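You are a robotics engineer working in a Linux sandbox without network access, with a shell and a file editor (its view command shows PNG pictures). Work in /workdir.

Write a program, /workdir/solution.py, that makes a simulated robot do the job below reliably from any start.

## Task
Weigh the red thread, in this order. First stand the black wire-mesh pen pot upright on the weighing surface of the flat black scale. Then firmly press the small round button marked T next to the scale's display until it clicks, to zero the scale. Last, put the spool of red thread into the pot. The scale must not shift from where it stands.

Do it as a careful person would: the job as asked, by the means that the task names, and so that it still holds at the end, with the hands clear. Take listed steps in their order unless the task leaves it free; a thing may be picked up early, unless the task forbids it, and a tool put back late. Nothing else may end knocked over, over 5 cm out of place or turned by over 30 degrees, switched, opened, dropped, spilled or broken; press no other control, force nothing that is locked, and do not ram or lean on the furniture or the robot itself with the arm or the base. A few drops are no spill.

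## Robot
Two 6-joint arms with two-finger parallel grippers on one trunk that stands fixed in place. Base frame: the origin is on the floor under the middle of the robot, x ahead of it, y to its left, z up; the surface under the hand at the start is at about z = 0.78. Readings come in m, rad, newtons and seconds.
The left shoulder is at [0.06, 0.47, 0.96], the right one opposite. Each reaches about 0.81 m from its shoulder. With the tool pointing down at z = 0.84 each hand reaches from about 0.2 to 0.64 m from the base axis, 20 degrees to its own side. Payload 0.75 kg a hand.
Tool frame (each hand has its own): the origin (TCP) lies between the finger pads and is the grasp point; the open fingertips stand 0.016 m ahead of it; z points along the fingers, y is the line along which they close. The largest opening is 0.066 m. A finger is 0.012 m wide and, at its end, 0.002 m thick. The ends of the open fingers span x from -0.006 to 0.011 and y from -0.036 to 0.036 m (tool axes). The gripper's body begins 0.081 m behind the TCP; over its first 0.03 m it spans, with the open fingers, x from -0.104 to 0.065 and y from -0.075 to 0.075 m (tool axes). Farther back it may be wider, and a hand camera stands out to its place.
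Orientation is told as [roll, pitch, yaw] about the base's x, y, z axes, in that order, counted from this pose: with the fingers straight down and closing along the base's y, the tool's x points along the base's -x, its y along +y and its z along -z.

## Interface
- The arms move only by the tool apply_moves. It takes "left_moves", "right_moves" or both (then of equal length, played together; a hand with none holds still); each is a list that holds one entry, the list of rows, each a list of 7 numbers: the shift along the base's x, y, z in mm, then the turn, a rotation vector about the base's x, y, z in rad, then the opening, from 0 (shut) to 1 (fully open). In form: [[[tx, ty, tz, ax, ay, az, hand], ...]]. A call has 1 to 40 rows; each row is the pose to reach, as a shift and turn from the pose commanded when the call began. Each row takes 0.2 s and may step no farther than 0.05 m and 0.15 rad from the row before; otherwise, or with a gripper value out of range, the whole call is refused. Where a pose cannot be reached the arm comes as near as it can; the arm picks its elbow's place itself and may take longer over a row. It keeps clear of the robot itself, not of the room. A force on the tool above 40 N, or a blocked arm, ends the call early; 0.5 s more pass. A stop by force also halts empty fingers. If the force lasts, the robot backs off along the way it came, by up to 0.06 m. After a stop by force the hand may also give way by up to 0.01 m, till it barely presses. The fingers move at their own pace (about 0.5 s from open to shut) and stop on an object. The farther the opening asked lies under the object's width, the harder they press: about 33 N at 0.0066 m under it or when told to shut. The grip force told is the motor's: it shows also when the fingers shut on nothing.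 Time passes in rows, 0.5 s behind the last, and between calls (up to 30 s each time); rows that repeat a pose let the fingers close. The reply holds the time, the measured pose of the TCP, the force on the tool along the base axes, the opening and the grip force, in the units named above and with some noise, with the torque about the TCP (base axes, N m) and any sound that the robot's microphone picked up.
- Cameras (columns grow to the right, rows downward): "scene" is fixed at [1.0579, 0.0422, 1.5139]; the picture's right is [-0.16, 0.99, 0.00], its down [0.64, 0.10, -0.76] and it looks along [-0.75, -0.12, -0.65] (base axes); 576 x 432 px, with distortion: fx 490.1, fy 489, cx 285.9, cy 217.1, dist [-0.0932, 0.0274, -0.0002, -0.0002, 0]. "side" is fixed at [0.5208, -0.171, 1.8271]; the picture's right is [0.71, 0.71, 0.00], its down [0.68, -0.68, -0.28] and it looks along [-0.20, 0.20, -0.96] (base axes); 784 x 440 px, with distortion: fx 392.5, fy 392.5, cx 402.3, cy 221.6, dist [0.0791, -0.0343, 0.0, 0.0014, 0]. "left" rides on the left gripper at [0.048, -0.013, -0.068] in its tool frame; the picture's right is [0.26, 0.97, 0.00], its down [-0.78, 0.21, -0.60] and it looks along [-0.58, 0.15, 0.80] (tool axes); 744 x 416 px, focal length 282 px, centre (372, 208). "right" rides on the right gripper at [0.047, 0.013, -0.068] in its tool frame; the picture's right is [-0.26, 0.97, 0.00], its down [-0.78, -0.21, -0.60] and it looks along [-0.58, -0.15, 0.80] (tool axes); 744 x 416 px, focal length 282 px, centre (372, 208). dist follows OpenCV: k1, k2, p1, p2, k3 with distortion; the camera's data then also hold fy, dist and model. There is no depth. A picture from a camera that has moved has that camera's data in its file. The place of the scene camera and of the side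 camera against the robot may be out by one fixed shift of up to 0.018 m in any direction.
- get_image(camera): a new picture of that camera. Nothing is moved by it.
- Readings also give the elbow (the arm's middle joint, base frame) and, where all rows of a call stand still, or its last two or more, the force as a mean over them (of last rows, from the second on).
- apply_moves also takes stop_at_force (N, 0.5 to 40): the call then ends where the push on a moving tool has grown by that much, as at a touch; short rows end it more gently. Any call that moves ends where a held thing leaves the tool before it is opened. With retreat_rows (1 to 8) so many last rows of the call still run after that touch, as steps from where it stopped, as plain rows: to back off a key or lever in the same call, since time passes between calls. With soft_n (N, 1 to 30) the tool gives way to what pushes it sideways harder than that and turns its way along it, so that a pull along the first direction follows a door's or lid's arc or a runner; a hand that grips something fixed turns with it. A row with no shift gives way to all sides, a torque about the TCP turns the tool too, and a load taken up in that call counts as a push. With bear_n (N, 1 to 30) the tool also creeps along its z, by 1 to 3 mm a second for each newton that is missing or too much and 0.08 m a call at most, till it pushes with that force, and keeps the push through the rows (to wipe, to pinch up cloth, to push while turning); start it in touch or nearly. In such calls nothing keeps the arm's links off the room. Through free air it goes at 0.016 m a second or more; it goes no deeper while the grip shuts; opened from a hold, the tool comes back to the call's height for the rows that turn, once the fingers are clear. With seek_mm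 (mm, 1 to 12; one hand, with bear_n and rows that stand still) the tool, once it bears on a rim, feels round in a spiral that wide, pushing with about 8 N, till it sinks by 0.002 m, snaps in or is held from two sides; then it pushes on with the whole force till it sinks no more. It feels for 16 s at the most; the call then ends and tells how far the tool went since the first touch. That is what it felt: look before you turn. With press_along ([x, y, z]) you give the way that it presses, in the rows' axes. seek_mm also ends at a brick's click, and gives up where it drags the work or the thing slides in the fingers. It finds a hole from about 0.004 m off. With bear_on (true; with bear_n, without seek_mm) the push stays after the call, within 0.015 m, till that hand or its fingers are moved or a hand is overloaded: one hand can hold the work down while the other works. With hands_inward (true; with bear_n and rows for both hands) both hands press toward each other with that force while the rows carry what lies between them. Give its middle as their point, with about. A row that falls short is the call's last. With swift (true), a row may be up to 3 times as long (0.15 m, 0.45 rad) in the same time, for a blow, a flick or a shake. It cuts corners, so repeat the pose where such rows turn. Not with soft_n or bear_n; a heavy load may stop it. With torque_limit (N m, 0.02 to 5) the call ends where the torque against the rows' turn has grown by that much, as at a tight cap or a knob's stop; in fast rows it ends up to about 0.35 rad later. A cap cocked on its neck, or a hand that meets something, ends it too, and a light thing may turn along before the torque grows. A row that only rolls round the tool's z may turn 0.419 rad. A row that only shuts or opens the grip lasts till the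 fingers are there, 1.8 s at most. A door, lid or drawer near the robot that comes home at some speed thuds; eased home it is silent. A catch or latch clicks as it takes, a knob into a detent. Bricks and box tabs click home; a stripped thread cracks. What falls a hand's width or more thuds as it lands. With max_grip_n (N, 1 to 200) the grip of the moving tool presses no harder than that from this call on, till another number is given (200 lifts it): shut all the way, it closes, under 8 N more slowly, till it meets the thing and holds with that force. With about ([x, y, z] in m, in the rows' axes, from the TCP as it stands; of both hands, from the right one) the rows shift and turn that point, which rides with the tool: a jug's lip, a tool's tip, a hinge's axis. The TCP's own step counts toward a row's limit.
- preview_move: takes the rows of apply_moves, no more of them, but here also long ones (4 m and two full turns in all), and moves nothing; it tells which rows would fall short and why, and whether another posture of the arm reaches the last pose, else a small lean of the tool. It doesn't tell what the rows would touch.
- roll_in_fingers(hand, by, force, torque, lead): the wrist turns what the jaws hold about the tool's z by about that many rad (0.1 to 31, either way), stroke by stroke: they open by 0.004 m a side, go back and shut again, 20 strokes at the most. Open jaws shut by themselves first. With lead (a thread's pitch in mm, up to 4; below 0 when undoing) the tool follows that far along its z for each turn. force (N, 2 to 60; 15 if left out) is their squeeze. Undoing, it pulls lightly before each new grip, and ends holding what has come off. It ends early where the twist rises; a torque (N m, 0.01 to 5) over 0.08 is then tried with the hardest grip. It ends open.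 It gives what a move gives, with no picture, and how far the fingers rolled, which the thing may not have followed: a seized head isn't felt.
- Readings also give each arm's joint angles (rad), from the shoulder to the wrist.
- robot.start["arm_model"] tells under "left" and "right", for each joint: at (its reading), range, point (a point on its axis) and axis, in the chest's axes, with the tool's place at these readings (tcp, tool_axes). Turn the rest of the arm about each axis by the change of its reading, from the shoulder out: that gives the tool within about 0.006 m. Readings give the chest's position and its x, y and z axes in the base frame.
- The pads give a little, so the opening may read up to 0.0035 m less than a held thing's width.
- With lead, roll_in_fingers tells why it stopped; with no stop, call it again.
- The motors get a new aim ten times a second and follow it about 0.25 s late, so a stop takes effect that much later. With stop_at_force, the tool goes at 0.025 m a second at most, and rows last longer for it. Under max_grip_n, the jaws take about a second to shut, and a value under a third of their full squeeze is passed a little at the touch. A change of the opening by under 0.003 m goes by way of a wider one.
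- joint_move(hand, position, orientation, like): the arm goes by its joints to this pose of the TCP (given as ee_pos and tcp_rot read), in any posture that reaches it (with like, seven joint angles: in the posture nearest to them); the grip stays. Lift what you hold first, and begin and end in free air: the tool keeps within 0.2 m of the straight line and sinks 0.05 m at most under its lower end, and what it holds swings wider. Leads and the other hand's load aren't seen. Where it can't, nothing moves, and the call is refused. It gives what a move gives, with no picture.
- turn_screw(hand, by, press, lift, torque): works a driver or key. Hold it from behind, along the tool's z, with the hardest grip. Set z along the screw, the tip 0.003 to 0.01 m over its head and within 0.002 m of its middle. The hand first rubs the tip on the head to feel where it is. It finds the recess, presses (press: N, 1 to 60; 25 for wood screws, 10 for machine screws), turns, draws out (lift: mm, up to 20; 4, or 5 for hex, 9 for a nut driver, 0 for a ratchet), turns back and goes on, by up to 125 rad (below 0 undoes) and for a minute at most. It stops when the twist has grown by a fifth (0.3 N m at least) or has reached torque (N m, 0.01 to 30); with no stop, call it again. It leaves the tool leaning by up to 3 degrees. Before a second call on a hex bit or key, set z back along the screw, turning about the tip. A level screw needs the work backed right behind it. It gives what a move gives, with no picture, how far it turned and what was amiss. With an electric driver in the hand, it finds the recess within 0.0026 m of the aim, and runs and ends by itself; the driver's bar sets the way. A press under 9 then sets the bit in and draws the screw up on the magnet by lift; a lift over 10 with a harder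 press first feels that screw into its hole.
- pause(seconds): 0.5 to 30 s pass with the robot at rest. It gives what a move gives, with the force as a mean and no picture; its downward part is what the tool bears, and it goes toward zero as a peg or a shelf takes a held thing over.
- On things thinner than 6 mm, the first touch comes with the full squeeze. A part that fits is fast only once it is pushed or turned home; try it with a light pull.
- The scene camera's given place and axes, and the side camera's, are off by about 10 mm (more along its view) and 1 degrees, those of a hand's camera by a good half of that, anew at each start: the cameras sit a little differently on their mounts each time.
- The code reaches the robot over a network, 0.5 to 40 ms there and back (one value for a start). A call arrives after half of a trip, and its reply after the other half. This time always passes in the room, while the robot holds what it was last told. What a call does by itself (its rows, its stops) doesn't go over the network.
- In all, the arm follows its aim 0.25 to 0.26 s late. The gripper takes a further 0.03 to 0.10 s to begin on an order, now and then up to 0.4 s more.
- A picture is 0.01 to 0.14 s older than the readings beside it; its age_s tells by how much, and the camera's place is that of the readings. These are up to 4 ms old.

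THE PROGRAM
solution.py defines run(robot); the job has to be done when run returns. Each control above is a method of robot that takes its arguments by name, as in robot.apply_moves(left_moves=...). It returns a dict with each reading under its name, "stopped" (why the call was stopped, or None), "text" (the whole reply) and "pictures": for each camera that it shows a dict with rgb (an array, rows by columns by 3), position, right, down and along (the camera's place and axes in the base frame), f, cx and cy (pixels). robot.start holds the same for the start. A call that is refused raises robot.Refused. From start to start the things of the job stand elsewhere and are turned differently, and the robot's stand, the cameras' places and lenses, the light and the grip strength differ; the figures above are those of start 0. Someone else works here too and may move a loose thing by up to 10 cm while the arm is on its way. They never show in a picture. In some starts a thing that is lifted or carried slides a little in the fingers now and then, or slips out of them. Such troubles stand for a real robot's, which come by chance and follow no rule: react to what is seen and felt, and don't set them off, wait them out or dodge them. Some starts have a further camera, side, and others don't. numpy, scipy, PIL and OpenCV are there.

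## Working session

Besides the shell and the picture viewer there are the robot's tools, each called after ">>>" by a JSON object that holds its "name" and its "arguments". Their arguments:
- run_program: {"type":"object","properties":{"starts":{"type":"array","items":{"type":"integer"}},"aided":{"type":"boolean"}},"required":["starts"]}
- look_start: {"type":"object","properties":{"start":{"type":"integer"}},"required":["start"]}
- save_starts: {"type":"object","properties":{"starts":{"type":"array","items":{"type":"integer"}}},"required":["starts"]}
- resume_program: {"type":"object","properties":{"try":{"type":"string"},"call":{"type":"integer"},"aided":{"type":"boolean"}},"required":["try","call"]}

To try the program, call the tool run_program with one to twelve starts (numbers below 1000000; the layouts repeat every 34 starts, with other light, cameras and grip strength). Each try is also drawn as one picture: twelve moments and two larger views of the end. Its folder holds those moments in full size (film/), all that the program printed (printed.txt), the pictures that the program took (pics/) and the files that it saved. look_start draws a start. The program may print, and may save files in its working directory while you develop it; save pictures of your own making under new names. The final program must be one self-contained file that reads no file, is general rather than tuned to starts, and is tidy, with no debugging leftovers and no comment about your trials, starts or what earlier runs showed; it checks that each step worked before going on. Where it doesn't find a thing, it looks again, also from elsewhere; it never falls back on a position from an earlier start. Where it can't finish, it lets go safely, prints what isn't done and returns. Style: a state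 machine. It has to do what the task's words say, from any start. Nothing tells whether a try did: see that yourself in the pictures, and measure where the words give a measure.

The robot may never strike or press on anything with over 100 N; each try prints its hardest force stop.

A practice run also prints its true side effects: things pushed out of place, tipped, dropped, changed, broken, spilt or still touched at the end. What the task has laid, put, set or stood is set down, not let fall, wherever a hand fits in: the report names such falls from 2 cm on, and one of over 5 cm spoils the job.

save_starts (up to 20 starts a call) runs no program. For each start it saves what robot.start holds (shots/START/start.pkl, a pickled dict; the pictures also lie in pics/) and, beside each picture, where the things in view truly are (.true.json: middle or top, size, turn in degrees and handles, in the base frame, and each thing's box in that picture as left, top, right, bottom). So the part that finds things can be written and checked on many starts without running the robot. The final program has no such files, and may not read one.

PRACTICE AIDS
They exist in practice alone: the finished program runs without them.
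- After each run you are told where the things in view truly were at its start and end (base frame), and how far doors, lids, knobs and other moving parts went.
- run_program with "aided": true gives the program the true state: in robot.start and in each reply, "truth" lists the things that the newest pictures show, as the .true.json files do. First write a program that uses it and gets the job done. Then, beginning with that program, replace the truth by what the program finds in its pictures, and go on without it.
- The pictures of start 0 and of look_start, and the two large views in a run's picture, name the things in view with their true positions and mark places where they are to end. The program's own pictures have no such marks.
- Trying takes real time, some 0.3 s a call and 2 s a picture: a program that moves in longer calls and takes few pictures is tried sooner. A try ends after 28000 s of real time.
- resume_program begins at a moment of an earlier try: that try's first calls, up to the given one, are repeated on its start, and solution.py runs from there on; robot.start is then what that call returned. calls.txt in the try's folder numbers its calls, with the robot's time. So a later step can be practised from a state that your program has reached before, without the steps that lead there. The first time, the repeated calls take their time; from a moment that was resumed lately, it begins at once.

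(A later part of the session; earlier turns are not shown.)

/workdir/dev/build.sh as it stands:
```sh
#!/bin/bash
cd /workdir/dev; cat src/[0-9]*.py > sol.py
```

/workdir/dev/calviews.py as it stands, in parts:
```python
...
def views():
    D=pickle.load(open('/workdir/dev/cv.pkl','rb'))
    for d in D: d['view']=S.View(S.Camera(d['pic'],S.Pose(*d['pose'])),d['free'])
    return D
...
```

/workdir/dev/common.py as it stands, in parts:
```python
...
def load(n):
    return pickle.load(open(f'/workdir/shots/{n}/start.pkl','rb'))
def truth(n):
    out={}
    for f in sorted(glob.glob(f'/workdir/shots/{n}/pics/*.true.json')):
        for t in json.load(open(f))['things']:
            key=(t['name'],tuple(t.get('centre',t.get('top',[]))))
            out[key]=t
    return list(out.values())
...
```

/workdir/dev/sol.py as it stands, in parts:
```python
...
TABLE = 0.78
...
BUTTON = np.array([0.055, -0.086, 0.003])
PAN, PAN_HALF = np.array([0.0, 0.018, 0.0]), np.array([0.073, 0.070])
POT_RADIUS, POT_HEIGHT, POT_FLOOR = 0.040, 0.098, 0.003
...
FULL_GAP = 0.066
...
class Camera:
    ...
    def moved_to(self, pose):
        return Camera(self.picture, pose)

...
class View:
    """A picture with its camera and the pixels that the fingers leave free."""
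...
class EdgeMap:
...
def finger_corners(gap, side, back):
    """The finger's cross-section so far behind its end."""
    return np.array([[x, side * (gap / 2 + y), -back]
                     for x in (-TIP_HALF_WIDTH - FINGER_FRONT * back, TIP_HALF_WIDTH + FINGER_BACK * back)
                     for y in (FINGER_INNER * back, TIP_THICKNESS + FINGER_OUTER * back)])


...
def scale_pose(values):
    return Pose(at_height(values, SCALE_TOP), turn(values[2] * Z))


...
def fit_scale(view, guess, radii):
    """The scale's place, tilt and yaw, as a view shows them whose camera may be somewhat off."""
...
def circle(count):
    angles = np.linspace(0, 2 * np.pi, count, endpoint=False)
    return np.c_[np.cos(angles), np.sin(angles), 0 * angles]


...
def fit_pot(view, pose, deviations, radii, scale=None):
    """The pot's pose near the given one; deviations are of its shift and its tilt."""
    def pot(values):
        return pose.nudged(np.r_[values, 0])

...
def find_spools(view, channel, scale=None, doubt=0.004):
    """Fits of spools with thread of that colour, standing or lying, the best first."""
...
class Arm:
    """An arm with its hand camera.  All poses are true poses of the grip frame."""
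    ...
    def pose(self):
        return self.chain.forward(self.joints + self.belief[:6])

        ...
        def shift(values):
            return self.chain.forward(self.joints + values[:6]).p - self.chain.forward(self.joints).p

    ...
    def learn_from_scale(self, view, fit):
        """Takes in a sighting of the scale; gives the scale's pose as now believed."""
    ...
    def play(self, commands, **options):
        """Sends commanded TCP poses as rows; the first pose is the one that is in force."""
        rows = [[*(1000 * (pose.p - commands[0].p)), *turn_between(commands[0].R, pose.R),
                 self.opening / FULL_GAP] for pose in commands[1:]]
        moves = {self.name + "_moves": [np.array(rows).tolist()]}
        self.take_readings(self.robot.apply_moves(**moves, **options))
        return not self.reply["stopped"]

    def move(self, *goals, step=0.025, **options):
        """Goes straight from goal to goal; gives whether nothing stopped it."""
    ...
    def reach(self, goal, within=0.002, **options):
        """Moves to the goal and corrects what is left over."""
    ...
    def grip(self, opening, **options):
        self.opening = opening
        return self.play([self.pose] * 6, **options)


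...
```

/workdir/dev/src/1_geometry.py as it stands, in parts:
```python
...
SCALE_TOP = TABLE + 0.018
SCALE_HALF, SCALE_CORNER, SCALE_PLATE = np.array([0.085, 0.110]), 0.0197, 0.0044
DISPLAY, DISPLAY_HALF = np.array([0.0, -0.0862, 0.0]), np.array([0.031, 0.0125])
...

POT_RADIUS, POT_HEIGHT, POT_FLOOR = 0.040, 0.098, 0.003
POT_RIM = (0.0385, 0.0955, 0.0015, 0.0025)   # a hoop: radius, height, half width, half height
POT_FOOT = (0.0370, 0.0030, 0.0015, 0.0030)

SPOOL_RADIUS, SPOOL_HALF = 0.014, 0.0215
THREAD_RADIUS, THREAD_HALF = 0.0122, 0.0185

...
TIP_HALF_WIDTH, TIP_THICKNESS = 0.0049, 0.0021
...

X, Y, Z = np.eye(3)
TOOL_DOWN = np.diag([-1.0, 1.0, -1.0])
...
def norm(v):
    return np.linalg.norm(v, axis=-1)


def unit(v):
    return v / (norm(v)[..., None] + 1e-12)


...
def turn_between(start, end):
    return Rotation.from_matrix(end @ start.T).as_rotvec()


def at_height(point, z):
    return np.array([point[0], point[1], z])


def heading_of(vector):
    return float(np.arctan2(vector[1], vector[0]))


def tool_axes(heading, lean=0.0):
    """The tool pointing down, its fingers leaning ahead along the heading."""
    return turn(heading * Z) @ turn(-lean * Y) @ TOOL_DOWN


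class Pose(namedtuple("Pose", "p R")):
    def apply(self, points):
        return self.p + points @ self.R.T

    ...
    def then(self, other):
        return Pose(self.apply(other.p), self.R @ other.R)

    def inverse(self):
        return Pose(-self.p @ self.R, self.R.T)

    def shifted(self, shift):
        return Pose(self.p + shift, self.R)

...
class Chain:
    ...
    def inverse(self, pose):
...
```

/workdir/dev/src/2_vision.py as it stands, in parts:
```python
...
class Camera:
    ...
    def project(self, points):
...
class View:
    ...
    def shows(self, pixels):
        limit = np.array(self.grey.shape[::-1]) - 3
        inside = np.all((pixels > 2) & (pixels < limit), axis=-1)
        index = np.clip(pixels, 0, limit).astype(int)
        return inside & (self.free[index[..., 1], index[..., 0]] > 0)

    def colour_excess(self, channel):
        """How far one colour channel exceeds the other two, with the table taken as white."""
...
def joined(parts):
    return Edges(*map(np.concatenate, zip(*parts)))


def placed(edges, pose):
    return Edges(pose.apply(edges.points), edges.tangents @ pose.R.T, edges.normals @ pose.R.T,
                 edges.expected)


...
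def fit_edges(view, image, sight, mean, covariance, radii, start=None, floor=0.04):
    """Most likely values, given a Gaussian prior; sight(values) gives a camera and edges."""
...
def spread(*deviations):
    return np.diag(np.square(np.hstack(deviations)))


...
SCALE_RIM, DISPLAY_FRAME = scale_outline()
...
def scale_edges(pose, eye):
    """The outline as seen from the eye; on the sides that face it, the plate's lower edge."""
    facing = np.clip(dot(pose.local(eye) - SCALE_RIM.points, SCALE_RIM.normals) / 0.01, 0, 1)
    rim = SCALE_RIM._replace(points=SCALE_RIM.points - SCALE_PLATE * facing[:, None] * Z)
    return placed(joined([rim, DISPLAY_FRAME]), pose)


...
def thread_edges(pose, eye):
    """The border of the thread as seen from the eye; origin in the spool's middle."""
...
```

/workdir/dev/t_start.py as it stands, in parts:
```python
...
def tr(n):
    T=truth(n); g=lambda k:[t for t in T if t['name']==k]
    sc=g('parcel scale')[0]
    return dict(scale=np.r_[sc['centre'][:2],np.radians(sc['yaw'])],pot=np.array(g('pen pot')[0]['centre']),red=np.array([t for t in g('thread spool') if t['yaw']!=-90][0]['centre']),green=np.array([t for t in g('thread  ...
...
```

View /workdir/view/a.png

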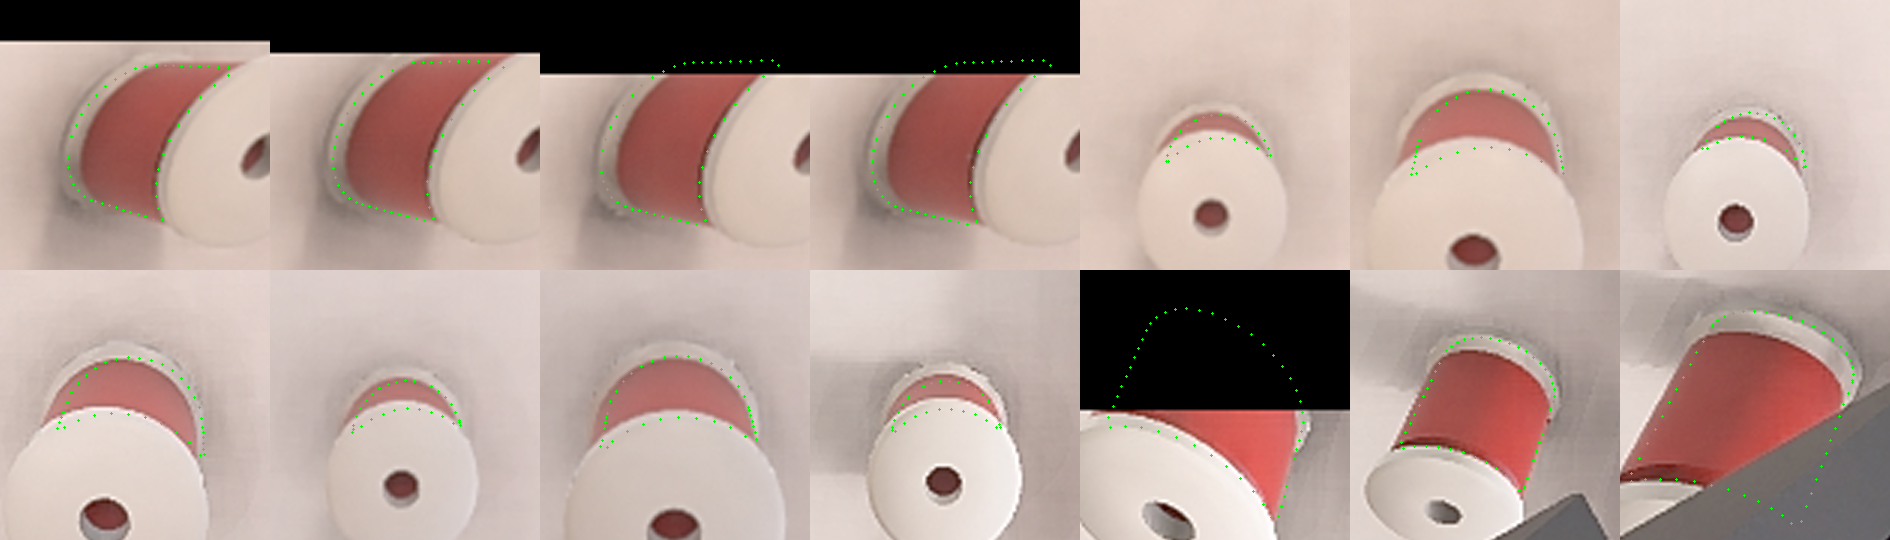

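```bash
cd /workdir/dev; cat > t_sp2.py <<'E'
from calviews import *
U=[]
for d in views():
    v=d['view']; red=[np.array(t['centre']) for t in d['truth'] if t['name']=='thread spool' and t['yaw']!=-90]
    if not red or d['h']!='right': continue
    px=v.camera.project(red[0]+np.array([[0,0,.02],[0,0,-.02]])); dist=S.norm(red[0]-v.camera.pose.p)
    if v.shows(px).all() and dist<.3: U.append((v,red[0],v.colour_excess(0),dist))
print(len(U))
mean=np.array([.0120,.0170,.014,0])
for rep in range(3):
  cov=S.spread(.0005,.001,.0005,.002); m=mean.copy(); sup=[]
  for v,c,ex,dist in U:
    def sight(x):
        S.THREAD_RADIUS,S.THREAD_HALF,S.SPOOL_RADIUS=x[:3]
        return v.camera,S.thread_edges(S.Pose(c+x[4:]+[0,0,x[3]],np.eye(3)),v.camera.pose.p)
    C=np.zeros((7,7)); C[:4,:4]=cov; C[4:,4:]=S.spread(.002,.002,.0008)
    f=S.fit_edges(v,ex,sight,np.r_[m,np.zeros(3)],C,(6,4,3,2,2),floor=.02)
    if f.support>.7: m=f.values[:4]; cov=f.covariance[:4,:4]+1e-12*np.eye(4)
    sup.append(f.support)
  print(m*1000,np.sqrt(np.diag(cov))*1000); print(np.round(sup,2)); mean=m
E
OMP_NUM_THREADS=1 python3 t_sp2.py
```

```text
37
[12.4598 15.4178 14.1411  2.4428] [0.0403 0.0854 0.0913 0.4504]
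[0.98 1.   1.   1.   1.   1.   1.   1.   1.   1.   1.   1.   1.   1.   1.   0.96 0.95 0.98 1.   0.96 1.   0.98 1.   0.98 1.   1.   1.   1.   0.92 0.97 0.98 0.93 0.93 0.93 0.98
 0.88 0.93]
[12.4606 15.3957 14.138   2.5785] [0.0404 0.0853 0.0912 0.45  ]
[0.98 1.   1.   1.   1.   1.   1.   1.   1.   1.   1.   1.   1.   1.   1.   0.96 0.95 0.98 1.   0.96 1.   0.98 1.   0.98 1.   1.   1.   1.   0.92 0.97 0.98 0.93 0.93 0.93 0.96
 0.88 0.93]
[12.4603 15.395  14.1378  2.5868] [0.0403 0.0853 0.0912 0.45  ]
[0.98 1.   1.   1.   1.   1.   1.   1.   1.   1.   1.   1.   1.   1.   1.   0.96 0.95 0.98 1.   0.96 1.   0.98 1.   0.98 1.   1.   1.   1.   0.92 0.97 0.98 0.93 0.93 0.93 0.96
 0.88 0.93]
```

```bash
cd /workdir/dev; python3 - <<'E'
p='src/1_geometry.py'; s=open(p).read()
s=s.replace("POT_RIM = (0.0385, 0.0955, 0.0015, 0.0025) ","POT_RIM = (0.0393, 0.0947, 0.0017, 0.0036) ")
s=s.replace("POT_FOOT = (0.0370, 0.0030, 0.0015, 0.0030)","POT_FOOT = (0.0390, 0.0050, 0.0009, 0.0047)")
s=s.replace("THREAD_RADIUS, THREAD_HALF = 0.0122, 0.0185","THREAD_RADIUS, THREAD_HALF = 0.0124, 0.0154")
s=s.replace("SCALE_HALF, SCALE_CORNER, SCALE_PLATE = np.array([0.085, 0.110]), 0.0197, 0.0044","SCALE_HALF, SCALE_CORNER = np.array([0.085, 0.110]), 0.0197\nSCALE_BEVEL, SCALE_PLATE = 0.0025, 0.0044")
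open(p,'w').write(s)
p='src/2_vision.py'; s=open(p).read()
s=s.replace("return placed(joined([rim, DISPLAY_FRAME]), pose)","return placed(joined([rim, DISPLAY_FRAME]), pose.shifted(-SCALE_BEVEL * Z))")
open(p,'w').write(s)
E
./build.sh; OMP_NUM_THREADS=1 python3 t_cal.py | grep -v '^[0-9]'; python3 - <<'E'
import sys; sys.path.insert(0,'/workdir/dev')
from common import *
from t_start import tr
for n in range(34):
    T=tr(n); th=truth(n); o=[t for t in th if 'corners' in t]
    def near(p):
        best=9
        for t in o:
            c=np.array(t['corners'])[:,:2]
            if t['top_z']>.86: best=min(best,-cv2.pointPolygonTest(cv2.convexHull(c.astype(np.float32)),tuple(map(float,p[:2])),True))
        return best
    print(n,np.round(T['scale'][:2],2),int(np.degrees(T['scale'][2])),'pot',np.round(T['pot'][:2],2),'red',np.round(T['red'][:2],2),'gr',np.round(T['green'][:2],2),'tall %.2f %.2f %.2f'%(near(T['red']),near(T['scale']),near(T['pot'])))
print({t['name'] for n in range(34) for t in truth(n)})
E
```

```text
     pot [-3.8  1.4  0.6] tilt 0.5 0.94/0.74 pot [-4.5  2.8  0.6] tilt 0.7 0.74/0.74
     sp[-6 -2  3]0.41 sc[-4 -5 -2]0.94 sc[-4 -3  1]0.93 sc[-5 -4  0]0.91
     pot [-2.9  1.1  1.4] tilt 0.6 0.87/0.85 pot [-2.8  2.4  0.7] tilt 0.4 0.61/0.76
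     sp[-10  -3  -7]L0.12 sp[-2 -2  0]0.36 sc[-5 -4  0]0.96
     pot [ 3.6 -1.9 -1.2] tilt 0.7 0.91/0.84 pot [ 1.  -0.3 -0.9] tilt 0.5 0.76/0.78
     sp[1 0 0]0.05 sp[-2 -1  3]0.44 sc[-1 -1  0]0.95 sc[-1 -1  1]0.97 sc[-1 -1 -1]0.95 sc[-2  0  0]0.99 sc[ 0 -1 -1]0.91 sc[ 1 -2 -1]0.98 sc[-2 -1  1]0.96 sc[ 0 -2 -2]0.93 sc[-1 -1  0]0.95
     pot [1.5 0.3 1.7] tilt 0.3 0.88/0.82 pot [1.  1.5 1.5] tilt 0.2 0.63/0.80
     sp[-12  -2  -7]L0.12 sc[-6 -1  2]0.96 sc[-5 -2  1]0.61 sc[-5 -2  3]0.93 sc[-6 -2  3]0.95 sc[-7 -2  3]0.94 sc[-5  1  3]0.96
     pot [-2.4 -0.1  1.7] tilt 0.2 0.91/0.83 pot [-3.9  0.2  1.7] tilt 0.2 0.67/0.77
     sp[-9 -2 -7]L0.12 sp[-2 -2  4]0.43 sc[ 1 -4 -1]0.95 sc[ 0 -3  0]0.82 sc[ 1 -3 -1]0.97 sc[ 0 -3  1]0.98 sc[-1 -2  2]0.84 sc[ 2 -4 -1]0.95 sc[ 1 -3  0]0.52
     pot [2.7 2.7 1.5] tilt 0.3 0.88/0.78 pot [1.5 3.4 1.7] tilt 0.6 0.79/0.74
     sp[-1 -1  0]0.46 sp[-1 -1  2]0.69
0 [ 0.52 -0.07] -68 pot [0.38 0.22] red [ 0.47 -0.36] gr [ 0.46 -0.28] tall 0.25 0.27 0.57
1 [ 0.55 -0.21] -103 pot [0.48 0.13] red [ 0.56 -0.47] gr [ 0.48 -0.38] tall 9.00 9.00 9.00
2 [ 0.53 -0.02] -78 pot [0.47 0.32] red [ 0.49 -0.25] gr [ 0.44 -0.22] tall 9.00 9.00 9.00
3 [ 0.5  -0.23] -112 pot [0.36 0.06] red [ 0.45 -0.45] gr [ 0.38 -0.47] tall 0.23 0.20 0.51
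4 [ 0.46 -0.21] -90 pot [0.43 0.03] red [ 0.53 -0.35] gr [ 0.38 -0.44] tall 0.15 0.22 0.36
5 [ 0.46 -0.09] -90 pot [0.43 0.14] red [ 0.51 -0.28] gr [ 0.38 -0.32] tall 0.17 0.22 0.34
6 [ 0.46 -0.25] -90 pot [ 0.48 -0.06] red [ 0.42 -0.38] gr [ 0.38 -0.48] tall 9.00 9.00 9.00
7 [ 0.46 -0.15] -90 pot [0.41 0.08] red [ 0.45 -0.48] gr [ 0.38 -0.38] tall 0.24 0.26 0.46
8 [ 0.42 -0.16] -71 pot [0.43 0.1 ] red [ 0.41 -0.34] gr [ 0.38 -0.42] tall 9.00 9.00 9.00
9 [ 0.44 -0.19] -61 pot [0.44 0.16] red [ 0.41 -0.47] gr [ 0.3  -0.38] tall 9.00 9.00 9.00
10 [ 0.38 -0.09] -88 pot [0.5 0.1] red [ 0.4  -0.33] gr [ 0.35 -0.28] tall 0.28 0.33 0.39
11 [ 0.46 -0.27] -90 pot [ 0.37 -0.03] red [ 0.37 -0.45] gr [ 0.38 -0.5 ] tall 9.00 9.00 9.00
12 [ 0.45 -0.14] -78 pot [0.43 0.17] red [ 0.59 -0.44] gr [ 0.49 -0.33] tall 9.00 9.00 9.00
13 [ 0.41 -0.1 ] -98 pot [0.39 0.15] red [ 0.48 -0.39] gr [ 0.38 -0.39] tall 9.00 9.00 9.00
14 [ 0.52 -0.14] -101 pot [0.49 0.08] red [ 0.48 -0.5 ] gr [ 0.38 -0.43] tall 0.21 0.22 0.42
15 [ 0.41 -0.12] -92 pot [0.39 0.27] red [ 0.5  -0.39] gr [ 0.33 -0.28] tall 9.00 9.00 9.00
16 [ 0.4  -0.07] -107 pot [0.45 0.17] red [ 0.43 -0.3 ] gr [ 0.3  -0.28] tall 9.00 9.00 9.00
17 [ 0.42 -0.04] -109 pot [0.35 0.17] red [ 0.47 -0.3 ] gr [ 0.38 -0.36] tall 9.00 9.00 9.00
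18 [ 0.42 -0.19] -70 pot [0.4  0.03] red [ 0.47 -0.46] gr [ 0.38 -0.45] tall 0.21 0.30 0.46
19 [ 0.41 -0.08] -57 pot [0.34 0.18] red [ 0.5  -0.25] gr [ 0.35 -0.28] tall 9.00 9.00 9.00
20 [ 0.45 -0.06] -86 pot [0.36 0.16] red [ 0.41 -0.28] gr [ 0.35 -0.28] tall 9.00 9.00 9.00
21 [ 0.41 -0.1 ] -68 pot [0.39 0.21] red [ 0.38 -0.49] gr [ 0.32 -0.38] tall 9.00 9.00 9.00
22 [ 0.41 -0.1 ] -90 pot [0.47 0.06] red [ 0.51 -0.3 ] gr [ 0.33 -0.33] tall 0.18 0.33 0.40
23 [ 0.42 -0.17] -93 pot [0.51 0.13] red [ 0.42 -0.37] gr [ 0.33 -0.33] tall 0.26 0.29 0.45
24 [ 0.44 -0.04] -93 pot [0.41 0.15] red [ 0.47 -0.2 ] gr [ 0.44 -0.34] tall 9.00 9.00 9.00
25 [ 0.4  -0.12] -91 pot [0.48 0.14] red [ 0.51 -0.42] gr [ 0.43 -0.38] tall 0.17 0.35 0.49
26 [ 0.4 -0.1] -96 pot [0.47 0.18] red [ 0.48 -0.29] gr [ 0.38 -0.37] tall 9.00 9.00 9.00
27 [ 0.49 -0.12] -42 pot [0.39 0.11] red [ 0.44 -0.34] gr [ 0.38 -0.34] tall 9.00 9.00 9.00
28 [ 0.44 -0.16] -73 pot [0.43 0.18] red [ 0.34 -0.44] gr [ 0.3  -0.33] tall 9.00 9.00 9.00
29 [ 0.42 -0.09] -85 pot [0.47 0.11] red [ 0.52 -0.36] gr [ 0.3  -0.33] tall 0.16 0.33 0.45
30 [ 0.56 -0.08] -79 pot [0.51 0.09] red [ 0.48 -0.3 ] gr [ 0.44 -0.35] tall 9.00 9.00 9.00
31 [ 0.4  -0.17] -73 pot [0.49 0.18] red [ 0.41 -0.36] gr [ 0.32 -0.33] tall 1.03 0.85 0.49
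32 [0.43 0.02] -94 pot [0.4  0.21] red [ 0.51 -0.19] gr [ 0.34 -0.28] tall 9.00 9.00 9.00
33 [ 0.43 -0.11] -88 pot [0.48 0.06] red [ 0.48 -0.32] gr [ 0.38 -0.36] tall 9.00 9.00 9.00
{'parcel scale', 'small wicker basket', 'cream fringe purse', 'parcel scale tare button', 'pack of navy mini mesh', 'pen pot', 'parcel scale pan', 'white headband', 'thread spool', 'pack of black mini mesh'}
```

```bash
cd /workdir/dev; cat > src/4_plan.py <<'E'


# -------------------------------------------------------------------- planning

Obstacle = namedtuple("Obstacle", "centre radius top")
Plan = namedtuple("Plan", "cost arm poses")
NO_PLAN = Plan(np.inf, None, None)

HAND_BODY = np.array([[x, y, -0.0945] for x in np.linspace(-0.109, 0.060, 8)
                      for y in np.linspace(-0.075, 0.075, 7)]
                     + [[x, y, -0.072] for x in (0.04, 0.065) for y in (-0.03, 0.0, 0.03)])


def finger_points(gap):
    return np.vstack([finger_corners(gap, side, back) for side in (1, -1)
                      for back in np.arange(0, 0.08, 0.002)])


def clearance(points, obstacles):
    return min((np.maximum(norm(points[:, :2] - centre[:2]) - radius, points[:, 2] - top).min()
                for centre, radius, top in obstacles), default=1.0)


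def penalty(value, harmless, limit):
    """0 on the harmless side, growing to 1 at the limit, without end beyond it."""
    share = max((value - harmless) / (limit - harmless), 0.0)
    return share ** 2 if share <= 1 else np.inf


def strain(arm, pose):
    """How awkward the pose is for the arm."""
    wrist, joints = arm.chain.wrist(pose), arm.chain.inverse(pose)
    room = np.minimum(joints - arm.chain.limits[:, 0], arm.chain.limits[:, 1] - joints).min()
    return (6 * penalty(norm(wrist), 0.48, 0.588) + 4 * penalty(norm(wrist[:2]), 0.25, 0.10)
            + 4 * penalty(joints[4], 0.7, 0.2) + 2 * penalty(room, 0.4, 0.1)
            + 0.3 * joints[3] ** 2 + 0.3 * joints[5] ** 2)


def stances(arm, point, leans, spins=range(-90, 91, 15)):
    """Axes of the tool at a point: leaning by so many degrees, spun from the arm's own heading."""
    heading = heading_of(point - arm.chain.shoulder)
    return [tool_axes(heading + np.radians(spin), np.radians(lean)) for lean in leans for spin in spins]


def lean_of(axes):
    return float(np.arctan2(-axes[2, 0], -axes[2, 2]))


def backed_off(pose, distance):
    return pose.shifted(-distance * pose.R[:, 2])


def cheapest(plans):
    return min(plans, key=lambda plan: plan.cost, default=NO_PLAN)


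def plan_view(arm, point, distance, lean, spin=0):
    """A pose from which the hand camera has the point between the fingers."""
    sight = unit(0.0135 * X - arm.mount.p)
    wanted = stances(arm, point, [lean], [spin])[0]
    plans = []
    for axes in stances(arm, point, range(-20, 56, 5), range(-60, 61, 15)):
        pose = Pose(point - axes @ (arm.mount.p + distance * sight), axes)
        pose = pose.shifted(max(CLEAR_HEIGHT - lowest_point(pose), 0.0) * Z)
        plans.append(Plan(strain(arm, pose) + 6 * norm(turn_between(wanted, axes)) ** 2, arm, [pose]))
    return cheapest(plans)


def lowest_point(pose):
    return min(pose.p[2], pose.apply(HAND_BODY)[:, 2].min())


def pinch_pose(arm, foot, axes):
    """The fingers on the pot's wall, on the side from which their camera sees into the pot."""
    ahead = np.cross(axes[:, 1], Z)
    point = (foot + (POT_HEIGHT - PINCH_DEPTH) * Z + arm.chain.sign * POT_RIM[0] * axes[:, 1]
             + 0.4 * PINCH_DEPTH * np.tan(lean_of(axes)) * ahead)
    return Pose(point, axes)


def plan_pinch(arm, foot, lean):
    poses = (pinch_pose(arm, foot, axes) for axes in stances(arm, foot, [lean], range(-50, 51, 10)))
    return cheapest(Plan(strain(arm, pose.shifted(0.015 * Z)), arm, [pose]) for pose in poses)


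def plan_carry(arm, start, goals):
    """Where to pinch the pot at the start, and where to stand it: goals are (place, cost)."""
    plans = []
    for lean in range(5, 61, 5):
        pick = plan_pinch(arm, start, lean)
        if pick.cost < np.inf:
            cost, place = min(((plan_pinch(arm, goal, lean).cost + extra, goal) for goal, extra in goals),
                              key=lambda item: item[0])
            plans.append(Plan(pick.cost + cost + (lean / 22) ** 2, arm, [pick.poses[0], place]))
    return cheapest(plans)


def plan_press(arm, button, obstacles):
    """The shut fingers with their lowest corner on the button."""
    hand, plans = np.vstack([finger_points(0.0), HAND_BODY]), []
    for axes in stances(arm, button, range(0, 36, 5)):
        lean = lean_of(axes)
        pose = Pose(button - axes[:, 0] * TIP_HALF_WIDTH * min(lean / 0.25, 0.8), axes)
        room = clearance(pose.apply(hand), obstacles)
        plans.append(Plan(strain(arm, pose) + 8 * penalty(room, 0.04, 0.005) + 4 * lean ** 2, arm, [pose]))
    return cheapest(plans)


def spool_points(pose):
    return pose.apply(np.vstack([SPOOL_RADIUS * circle(16) + end * SPOOL_HALF * Z for end in (1, -1)]))


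def plan_spool_grasp(arm, spool, lean, obstacles):
    """The fingers on the upper end of a standing spool."""
    hand, plans = np.vstack([finger_points(SPOOL_OPENING), HAND_BODY]), []
    for axes in stances(arm, spool.p, range(5, 41, 5)):
        pose = Pose(spool.p + (SPOOL_HALF - SPOOL_GRIP_DEPTH) * Z, axes)
        room = min(clearance(backed_off(pose, back).apply(hand), obstacles) for back in (0.0, 0.025, 0.05))
        plans.append(Plan(strain(arm, pose) + 8 * penalty(room, 0.03, 0.002)
                          + 20 * (lean_of(axes) - lean) ** 2, arm, [pose]))
    return cheapest(plans)


def plan_insertion(arm, foot, held, opening):
    """The pose that takes the spool (held: its pose in the grip frame) deepest into the pot."""
    hand, plans = np.vstack([finger_points(opening), HAND_BODY]), []
    for axes in stances(arm, foot, range(0, 41, 4), range(-45, 46, 15)):
        spool = spool_points(held) @ axes.T
        points = np.vstack([hand @ axes.T, spool])
        for depth in np.arange(0.07, 0.0, -0.001):
            centre, radius = cv2.minEnclosingCircle(np.float32(points[points[:, 2] < depth, :2]))
            if radius < POT_BORE:
                pose = Pose(foot + np.r_[np.negative(centre), POT_HEIGHT - depth], axes)
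                fall = POT_HEIGHT - POT_FLOOR - depth + spool[:, 2].min()
                plans.append(Plan(strain(arm, pose.shifted(0.04 * Z)) + fall / 0.002, arm, [pose]))
                break
    return cheapest(plans)
E
python3 - <<'E'
p='/workdir/dev/src/1_geometry.py'; s=open(p).read()
s=s.replace("X, Y, Z = np.eye(3)",'''CLEAR_HEIGHT = SCALE_TOP + POT_HEIGHT + 0.035   # an empty hand travels above this
PINCH_DEPTH, PINCH_OPENING = 0.020, 0.036
SPOOL_GRIP_DEPTH, SPOOL_OPENING, SPOOL_RELEASE = 0.008, 0.050, 0.032

X, Y, Z = np.eye(3)''')
s=s.replace("POT_RADIUS, POT_HEIGHT, POT_FLOOR = 0.040, 0.098, 0.003","POT_RADIUS, POT_BORE, POT_HEIGHT, POT_FLOOR = 0.040, 0.0365, 0.098, 0.003")
open(p,'w').write(s)
E
./build.sh; cat > t_plan.py <<'E'
from common import *
import sol as S, time
from t_start import tr
class R: pass
for n in range(34):
    r=R(); r.start=load(n); T=tr(n); A=[S.Arm(r,h) for h in('right','left')]; t=time.process_time()
    sc=S.scale_pose(T['scale']); pan=sc.apply(S.PAN); pot=S.at_height(T['pot'],.78)
    P=[S.plan_carry(a,pot,[(pan,0)]) for a in A]
    o=' '.join('%s %5.1f %2d'%(a.name[0],p.cost,np.degrees(S.lean_of(p.poses[0].R))+.5 if p.cost<99 else 0) for a,p in zip(A,P))
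    a=A[0]; obs=[S.Obstacle(pan,.041,.897),S.Obstacle(T['green'],.014,.823)]
    p=S.plan_press(a,sc.apply(S.BUTTON),obs); sp=lambda p:np.degrees(S.heading_of(-p.R[:,0])-S.heading_of(p.p-a.chain.shoulder))
    o+=' | press %.1f l%d s%d'%(p.cost,np.degrees(S.lean_of(p.poses[0].R))+.5,sp(p.poses[0]))
    red=S.Pose(T['red'],np.eye(3)); p=S.plan_spool_grasp(a,red,.25,obs)
    o+=' | grasp %.1f l%d s%d'%(p.cost,np.degrees(S.lean_of(p.poses[0].R))+.5,sp(p.poses[0]))
    held=p.poses[0].inverse().then(red); p=S.plan_insertion(a,pan,held,.032); g=p.poses[0]
    o+=' | ins %.1f l%d s%d fall %.1f w%.3f'%(p.cost,np.degrees(S.lean_of(g.R))+.5,sp(g),1000*(S.spool_points(g.then(held))[:,2].min()-.801),S.norm(a.chain.wrist(g)))
    print(n,o,'%.1f'%(time.process_time()-t))
E
OMP_NUM_THREADS=1 python3 t_plan.py
```

```text
0 r  18.7 60 l  10.8 45 | press 1.8 l25 s14 | grasp 0.2 l15 s29 | ins 18.5 l24 s0 fall 27.2 w0.568 3.9
1 r  12.3 50 l   inf  0 | press 2.3 l25 s-29 | grasp 0.0 l15 s0 | ins 13.9 l20 s0 fall 24.9 w0.523 2.9
2 r   inf  0 l   8.6 40 | press 1.4 l25 s0 | grasp 0.3 l10 s-29 | ins 22.8 l32 s0 fall 35.3 w0.572 3.4
3 r   3.0 25 l   inf  0 | press 2.4 l25 s-44 | grasp 0.2 l10 s0 | ins 11.9 l0 s0 fall 20.1 w0.530 3.2
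4 r   3.2 30 l   inf  0 | press 3.2 l25 s-44 | grasp 0.3 l15 s0 | ins 10.6 l0 s0 fall 19.6 w0.509 2.9
5 r   9.5 45 l   9.0 45 | press 2.2 l25 s-29 | grasp 0.0 l15 s0 | ins 14.2 l20 s0 fall 24.9 w0.529 2.6
6 r   1.8 25 l   inf  0 | press 3.5 l30 s-44 | grasp 0.4 l10 s30 | ins 10.3 l0 s0 fall 20.1 w0.493 3.2
7 r   5.1 35 l  15.5 55 | press 2.9 l25 s-44 | grasp 0.2 l10 s0 | ins 12.3 l20 s0 fall 24.1 w0.490 2.9
8 r   7.0 40 l  12.0 50 | press 3.2 l25 s44 | grasp 0.2 l10 s0 | ins 10.9 l0 s0 fall 20.1 w0.511 3.0
9 r  12.5 50 l   inf  0 | press 2.6 l25 s44 | grasp 0.4 l10 s0 | ins 10.8 l0 s0 fall 20.1 w0.507 2.8
10 r  11.6 45 l   5.5 35 | press 2.6 l30 s-44 | grasp 0.4 l10 s-45 | ins 11.6 l0 s0 fall 20.1 w0.525 2.5
11 r   0.6 15 l   inf  0 | press 3.4 l25 s44 | grasp 0.7 l10 s-59 | ins 10.2 l0 s0 fall 20.1 w0.483 3.1
12 r  13.0 50 l  11.9 50 | press 3.2 l30 s44 | grasp 0.0 l15 s0 | ins 12.0 l8 s0 fall 21.6 w0.519 3.4
13 r   9.0 40 l   7.3 40 | press 2.1 l25 s-44 | grasp 0.1 l10 s0 | ins 12.2 l20 s0 fall 24.1 w0.483 3.2
14 r   8.8 40 l   inf  0 | press 1.9 l25 s-29 | grasp 0.1 l10 s0 | ins 14.3 l20 s0 fall 24.1 w0.537 3.6
15 r   inf  0 l   9.2 40 | press 2.7 l30 s-44 | grasp 0.1 l10 s0 | ins 11.2 l0 s0 fall 20.1 w0.517 3.3
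16 r  14.9 55 l   5.3 35 | press 1.7 l25 s-44 | grasp 0.1 l10 s0 | ins 12.2 l20 s0 fall 24.1 w0.488 3.6
17 r   9.0 45 l   5.1 35 | press 1.5 l25 s-44 | grasp 0.1 l10 s0 | ins 13.4 l20 s0 fall 24.1 w0.522 3.6
18 r   2.6 25 l  16.8 60 | press 3.2 l30 s59 | grasp 0.1 l10 s0 | ins 10.2 l0 s0 fall 20.1 w0.487 2.3
19 r   9.3 45 l   5.9 35 | press 3.0 l20 s44 | grasp 0.0 l15 s0 | ins 12.8 l8 s0 fall 21.6 w0.532 3.2
20 r   8.0 40 l   6.3 35 | press 2.1 l25 s-29 | grasp 0.3 l10 s-29 | ins 14.3 l20 s0 fall 24.1 w0.537 3.5
21 r  17.0 60 l   7.2 40 | press 3.0 l25 s44 | grasp 0.5 l10 s29 | ins 12.1 l20 s0 fall 24.1 w0.480 3.2
22 r   5.8 35 l   7.1 40 | press 2.6 l30 s-44 | grasp 0.0 l15 s0 | ins 11.8 l8 s0 fall 21.6 w0.514 2.3
23 r  15.5 55 l  14.4 55 | press 3.0 l25 s-59 | grasp 0.2 l10 s0 | ins 10.6 l0 s0 fall 20.1 w0.501 2.7
24 r   9.6 45 l   5.4 35 | press 1.7 l25 s-29 | grasp 0.0 l15 s0 | ins 15.3 l20 s0 fall 24.9 w0.545 2.3
25 r  14.4 55 l   8.7 40 | press 2.7 l30 s-44 | grasp 0.1 l10 s0 | ins 11.1 l0 s0 fall 20.1 w0.515 3.6
26 r   inf  0 l   6.7 40 | press 2.2 l25 s-44 | grasp 0.1 l15 s0 | ins 11.5 l8 s0 fall 21.6 w0.507 4.2
27 r   6.2 35 l  12.3 50 | press 1.5 l25 s44 | grasp 0.2 l10 s-14 | ins 14.1 l20 s0 fall 24.1 w0.533 2.3
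28 r  16.1 55 l  14.4 55 | press 3.2 l20 s44 | grasp 0.7 l5 s0 | ins 11.4 l12 s0 fall 22.6 w0.485 1.9
29 r   9.8 45 l   6.7 40 | press 2.7 l25 s-29 | grasp 0.0 l15 s0 | ins 12.6 l8 s0 fall 21.6 w0.530 2.7
30 r  11.3 45 l  18.1 60 | press 1.6 l25 s0 | grasp 0.1 l10 s14 | ins 21.8 l32 s0 fall 35.4 w0.561 3.0
31 r   inf  0 l  12.7 50 | press 3.6 l20 s44 | grasp 0.3 l10 s0 | ins 10.2 l0 s0 fall 20.1 w0.486 2.3
32 r  17.7 60 l   2.7 25 | press 1.3 l25 s-29 | grasp 0.0 l15 s0 | ins 18.1 l24 s0 fall 27.3 w0.564 1.8
33 r   6.4 35 l   9.1 45 | press 2.8 l25 s-29 | grasp 0.1 l10 s0 | ins 12.2 l20 s0 fall 24.1 w0.487 2.3
```

```bash
cd /workdir/dev; cat > src/5_job.py <<'E'


# --------------------------------------------------------------------- the job

def around(point, half):
    return tuple((value - half, value + half) for value in point[:2])


class Job:
    """Each state is a method that does one step and gives the next state."""

    def __init__(self, robot):
        self.robot = robot
        self.right, self.left = self.arms = Arm(robot, "right"), Arm(robot, "left")
        self.room_cameras = [name for name in ("scene", "side") if name in robot.start["pictures"]]
        self.room_views = [View(Camera(robot.start["pictures"][name])) for name in self.room_cameras]
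        self.scale = self.pot = self.spool = self.green = None
        self.arm = self.plan = self.held = None
        self.surveyed = set()

    def run(self):
        state = self.find_scale
        while state:
            state = state()

    # Moving about

    def travel(self, arm, goal, opening=None):
        """Backs off to a clear height, crosses over and comes in along the fingers."""
        def clear(pose):
            return backed_off(pose, max(CLEAR_HEIGHT - lowest_point(pose), 0.0) / -pose.R[2, 2])

        arm.move(clear(arm.pose), step=0.015)
        if opening is not None:
            arm.opening = opening
        return arm.move(clear(goal)) and (clear(goal).p[2] == goal.p[2] or arm.move(goal, step=0.012))

    def park(self, arm):
        rest = Pose(np.array([0.27, -0.52 * arm.chain.sign, 1.06]), tool_axes(0.0))
        if norm(arm.pose.p - rest.p) > 0.03:
            self.travel(arm, rest, FULL_GAP)

    def take_over(self, arm):
        """Parks the other arm, and calibrates this one at its first use."""
        for other in self.arms:
            if other is not arm:
                self.park(other)
        self.arm = arm
        if arm not in self.surveyed and self.scale is not None:
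            self.survey(arm, self.scale.p)

    def survey(self, arm, place):
        self.travel(arm, plan_view(arm, place + 0.12 * arm.chain.sign * -Y, 0.40, 20).poses[0], FULL_GAP)
        arm.look()
        for distance, lean, spin in ((0.36, 20, 0), (0.30, 30, 25), (0.30, 10, -25)):
            self.travel(arm, plan_view(arm, place, distance, lean, spin).poses[0])
            view = arm.look()
            fit = find_scale(view, around(place, 0.15))
            if fit.support > 0.75 and fit.seen > 0.3:
                self.scale = arm.learn_from_scale(view, fit) or self.scale
                self.surveyed.add(arm)
                place = self.scale.p

    def look(self, arm):
        """A view from the hand; whatever it shows of the scale improves the calibration."""
        view = arm.look()
        fit = fit_scale(view, arm.belief[6:], (6, 4, 3, 2, 2))
        if fit.support > 0.8 and fit.seen > 0.3:
            self.scale = arm.learn_from_scale(view, fit) or self.scale
            view.camera = view.camera.moved_to(arm.pose.then(arm.mount))
        return view

    def obstacles(self):
        things = ((self.pot, POT_RADIUS, POT_HEIGHT), (self.green, SPOOL_RADIUS, SPOOL_HALF))
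        return [Obstacle(pose.p, radius, pose.p[2] + height) for pose, radius, height in things if pose]

    # States

    def find_scale(self):
        fit = max((find_scale(view) for view in self.room_views), key=merit)
        self.take_over(self.right)
        self.survey(self.right, at_height(fit.values, SCALE_TOP))
        return self.find_pot

    def find_pot(self):
        fit = max((find_pot(view, scale=self.scale) for view in self.room_views), key=merit)
        self.pot = Pose(at_height(fit.values.p, TABLE), np.eye(3))
        pan = self.scale.apply(PAN)
        self.plan = cheapest(plan_carry(arm, self.pot.p, [(pan, 0.0)]) for arm in self.arms)
        self.take_over(self.plan.arm)
        self.travel(self.arm, plan_view(self.arm, self.pot.p + 0.06 * Z, 0.30, 15).poses[0])
        fit = find_pot(self.look(self.arm), around(self.pot.p, 0.16), scale=self.scale, doubt=0.003)
        self.pot = Pose(at_height(fit.values.p, TABLE), np.eye(3))
        return self.grasp_pot

    def grasp_pot(self):
        arm, pan = self.arm, self.scale.apply(PAN)
        self.plan = plan_carry(arm, self.pot.p, [(pan, 0.0)])
        pinch = self.plan.poses[0]
        self.travel(arm, backed_off(pinch, 0.06), PINCH_OPENING)
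        fit = find_pot(self.look(arm), around(self.pot.p, 0.15), scale=self.scale, doubt=0.003)
        moved = norm(fit.values.p[:2] - self.pot.p[:2])
        self.pot = Pose(at_height(fit.values.p, TABLE), np.eye(3))
        if moved > 0.01:
            return self.grasp_pot
        pinch = pinch_pose(arm, fit.values.p, pinch.R)
        arm.reach(backed_off(pinch, 0.04), step=0.01)
        arm.reach(pinch, step=0.008)
        fit = fit_pot(self.look(arm), fit.values, [0.003] * 3 + [0.01] * 2, (8, 5, 3, 2, 2), self.scale)
        arm.grip(0.0)
        self.held = arm.pose.inverse().then(fit.values)
        arm.move(arm.pose.shifted(0.035 * Z), step=0.008)
        fit = fit_pot(self.look(arm), arm.pose.then(self.held), [0.004] * 3 + [0.06] * 2,
                      (14, 10, 7, 5, 3, 2, 2), self.scale)
        self.held = arm.pose.inverse().then(fit.values)
        return self.place_pot

    def place_pot(self):
        arm, pan = self.arm, self.scale.apply(PAN)
        axes = plan_pinch(arm, pan, round(np.degrees(lean_of(self.plan.poses[0].R)))).poses[0].R
        foot = Pose(0 * Z, axes).then(self.held)
        lowest = foot.apply(POT_RADIUS * circle(24))[:, 2].min()
        down = Pose(pan - at_height(foot.p, lowest), axes)
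        arm.move(down.shifted(0.02 * Z), step=0.015)
        self.look(arm)
        arm.reach(down.shifted(0.008 * Z), step=0.005)
        for k in range(6):
            arm.move(down.shifted((0.004 - 0.002 * k) * Z), step=0.003)
        arm.grip(PINCH_OPENING)
        self.look(arm)
        arm.move(backed_off(arm.pose, 0.06), step=0.008)
        self.look(arm)
        self.pot = Pose(pan, np.eye(3))
        return self.check_pot

    def check_pot(self):
        self.take_over(self.right)
        arm = self.arm
        self.travel(arm, plan_view(arm, self.pot.p + 0.06 * Z, 0.24, 30).poses[0], FULL_GAP)
        fit = find_pot(self.look(arm), around(self.pot.p, 0.06), SCALE_TOP, self.scale, 0.003)
        self.pot = Pose(at_height(fit.values.p, SCALE_TOP), np.eye(3))
        return self.tare

    def tare(self):
        arm = self.arm
        press = plan_press(arm, self.scale.apply(BUTTON), self.obstacles()).poses[0]
        self.travel(arm, backed_off(press, 0.05), FULL_GAP)
        self.look(arm)
        press = plan_press(arm, self.scale.apply(BUTTON), self.obstacles()).poses[0]
        arm.grip(0.0)
        arm.reach(press.shifted(0.015 * Z), step=0.01)
        self.look(arm)
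        arm.reach(press.shifted(0.006 * Z), step=0.005)
        start = arm.pose
        for k in range(12):
            arm.play([start, start.shifted(-0.002 * Z), start.shifted(-0.002 * Z), start.shifted(-0.002 * Z)])
            if "click" in arm.reply["text"]:
                break
        self.look(arm)
        arm.move(press.shifted(0.03 * Z), step=0.01)
        self.travel(arm, backed_off(press, 0.05), FULL_GAP)
        self.look(arm)
        return self.find_spool

    def find_spool(self):
        arm = self.arm
        fits = [fit for view in self.room_views for fit in find_spools(view, 0, self.scale)]
        self.spool = max(fits, key=lambda fit: fit.support).values
        self.travel(arm, plan_view(arm, self.spool.p, 0.26, 25).poses[0], FULL_GAP)
        view = self.look(arm)
        self.spool = find_spools(view, 0, self.scale)[0].values
        self.green = next((fit.values for fit in find_spools(view, 1, self.scale)), None)
        return self.grasp_spool

    def grasp_spool(self):
        arm = self.arm
        grasp = plan_spool_grasp(arm, self.spool, 0.25, self.obstacles()).poses[0]
        self.travel(arm, backed_off(grasp, 0.05), SPOOL_OPENING)
        fits = find_spools(self.look(arm), 0, self.scale)
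        if not fits:
            return self.find_spool
        shift, self.spool = fits[0].values.p - self.spool.p, fits[0].values
        if norm(shift[:2]) > 0.01:
            return self.grasp_spool
        grasp = grasp.shifted(shift)
        arm.reach(backed_off(grasp, 0.022), step=0.008)
        spool = find_spools(self.look(arm), 0, self.scale)[0].values
        grasp = grasp.shifted(spool.p - self.spool.p)
        arm.reach(grasp, within=0.0012, step=0.006)
        spool = find_spools(self.look(arm), 0, self.scale)[0].values
        self.held = arm.pose.inverse().then(spool)
        arm.grip(0.0)
        self.look(arm)
        arm.move(arm.pose.shifted(0.03 * Z), step=0.008)
        self.look(arm)
        return self.insert_spool

    def insert_spool(self):
        arm = self.arm
        deep = plan_insertion(arm, self.pot.p, self.held, SPOOL_RELEASE).poses[0]
        above = Pose(at_height(deep.p, SCALE_TOP + POT_HEIGHT + 0.055), deep.R)
        arm.move(Pose(at_height(arm.pose.p, above.p[2]), arm.pose.R), above, step=0.015)
        self.look(arm)
        arm.reach(above.shifted(-0.012 * Z))
        arm.reach(deep.shifted(0.012 * Z), step=0.008)
        arm.reach(deep, step=0.004)
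        self.look(arm)
        arm.grip(SPOOL_RELEASE)
        self.look(arm)
        arm.move(above, step=0.008)
        self.look(arm)
        self.travel(arm, plan_view(arm, self.pot.p + 0.06 * Z, 0.24, 30).poses[0], FULL_GAP)
        self.look(arm)
        self.park(arm)
        return None


def run(robot):
    Job(robot).run()
E
cat > wrap.py <<'E'


# ===================== DEV WRAPPER =====================
import pickle as _pk, time as _tm, traceback as _tb
_LOG, _TXT, _T, _J = [], [], {}, []
def _say(*a): _TXT.append(' '.join(str(x) for x in a))
def _mm(v): return np.round(1000 * np.asarray(v), 1).tolist()
def _truth(r):
    for t in r.get('truth') or []:
        k = t['name']
        if k == 'thread spool':
            k = 'green' if (t.get('yaw') == -90 and 'green' not in _T) or ('green' in _T and norm(np.array(t['centre']) - _T['green']['centre']) < .012) else 'red'
        _T[k] = t
def _tr():
    return ' '.join('%s%s/t%s' % (k[:3], _mm(_T[k]['centre']), _T[k].get('tilt')) for k in ('pen pot', 'red') if k in _T)
class _Robot:
    def __init__(s, r): s._r = r; s.start = r.start; s.Refused = r.Refused; s.n = 0; _truth(r.start)
    def __getattr__(s, k):
        def f(**kw):
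            r = getattr(s._r, k)(**kw); s.n += 1; _truth(r)
            if k == 'apply_moves':
                h = 'left' if 'left_moves' in kw else 'right'; rows = kw[h + '_moves'][0]
                extra = {q: r[q] for q in r if not q.startswith(('left', 'right', 'chest')) and q not in ('clock', 'text', 'truth', 'pictures') and r[q]}
                _say('  #%d %s n%d d%s g%.2f' % (s.n, h[0], len(rows), np.round(rows[-1][:3], 1).tolist(), rows[-1][6]), {q: v for q, v in kw.items() if 'moves' not in q} or '', 'F', r.get(h + '_mean force', r[h + '_ft_force']), 'gap', r[h + '_finger_gap'], extra or '')
            elif k == 'get_image' and kw['camera'] in ('scene', 'side'):
                _LOG.append(dict(n=s.n, cam=kw['camera'], pic=r['pictures'][kw['camera']], state=_J[-1] if _J else ''))
            return r
        return f
def _hook(owner, name, after):
    old = owner[name] if isinstance(owner, dict) else getattr(owner, name)
    def new(*a, **k):
        r = old(*a, **k); after(r, *a, **k); return r
    new.__name__ = name
    if isinstance(owner, dict): owner[name] = new
    else: setattr(owner, name, new)
def _looked(v, arm):
    _LOG.append(dict(n=arm.robot.n, cam=arm.name, pic=v.camera.picture, pose=tuple(v.camera.pose), grip=tuple(arm.pose), mount=tuple(arm.mount), gap=arm.gap, truth=dict(_T), state=_J[-1] if _J else ''))
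    _say('  look', len(_LOG) - 1, '#%d' % arm.robot.n, _tr())
_hook(Arm, 'look', _looked)
_hook(Arm, 'play', lambda r, arm, *a, **k: _TXT.append(_TXT.pop() + ' at %s' % _mm(arm.pose.p)))
_hook(Arm, 'move', lambda r, arm, *g, **k: _TXT.append(_TXT.pop() + ' err %s w%.3f' % (_mm(arm.pose.p - g[-1].p), norm(arm.chain.wrist(arm.pose)))))
_hook(Arm, 'learn_from_scale', lambda r, arm, v, f: _say('   scale %.2f/%.2f' % (f.support, f.seen), r and _mm(r.p[:2]), np.round(np.degrees(arm.belief[[0, 1, 2, 3, 4, 5, 8]]), 1).tolist(), 'mount %.2f' % arm.mount_support))
_depth = [0]
def _fit_hook(name):
    old = globals()[name]
    def new(*a, **k):
        _depth[0] += 1
        try: r = old(*a, **k)
        finally: _depth[0] -= 1
        if not _depth[0]:
            for f in (r if isinstance(r, list) else [r]):
                if f is None: _say('  ', name, None); continue
                v = f.values
                _say('  ', name, a[1] if name == 'find_spools' else '', (_mm(v.p), 'tilt %.1f' % np.degrees(np.arccos(np.clip(v.R[2, 2], -1, 1)))) if isinstance(v, Pose) else np.round(v, 3).tolist(), '%.2f/%.2f' % (f.support, f.seen))
                if _LOG and isinstance(v, Pose): _LOG[-1].setdefault('fits', []).append((name, tuple(v), tuple(a[0].camera.pose)))
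        return r
    globals()[name] = new
for _n in ('find_pot', 'fit_pot', 'find_spools', 'find_scale', 'fit_held_spool', 'find_lying_pot'):
    if _n in globals(): _fit_hook(_n)
def _state_hook(name):
    old = getattr(Job, name)
    def new(self):
        _J.append(name); _say('==', name, '#%d' % self.robot.n, 'cpu %.0f' % _tm.process_time(), _tr()); return old(self)
    new.__name__ = name
    setattr(Job, name, new)
import inspect as _in
_names = list(vars(Job))
for _n in _names[_names.index('find_scale'):]:
    if _in.isfunction(vars(Job)[_n]) and len(_in.signature(vars(Job)[_n]).parameters) == 1: _state_hook(_n)
_run = run
def run(robot):
    try: _run(_Robot(robot))
    except Exception: _say(_tb.format_exc()); print(_tb.format_exc()[-500:])
    finally:
        open('trace.txt', 'w').write('\n'.join(_TXT) + '\n'); _pk.dump(_LOG, open('log.pkl', 'wb'))
        print(' '.join(_J))
E
cat > build.sh <<'E'
#!/bin/bash
cd /workdir/dev; cat src/[0-9]*.py > sol.py
if [ "$1" = dev ]; then cat sol.py wrap.py > ../solution.py; fi
if [ "$1" = final ]; then cp sol.py ../solution.py; fi
python3 -c "import sol"
E
./build.sh dev
```

```text
(no output)
```

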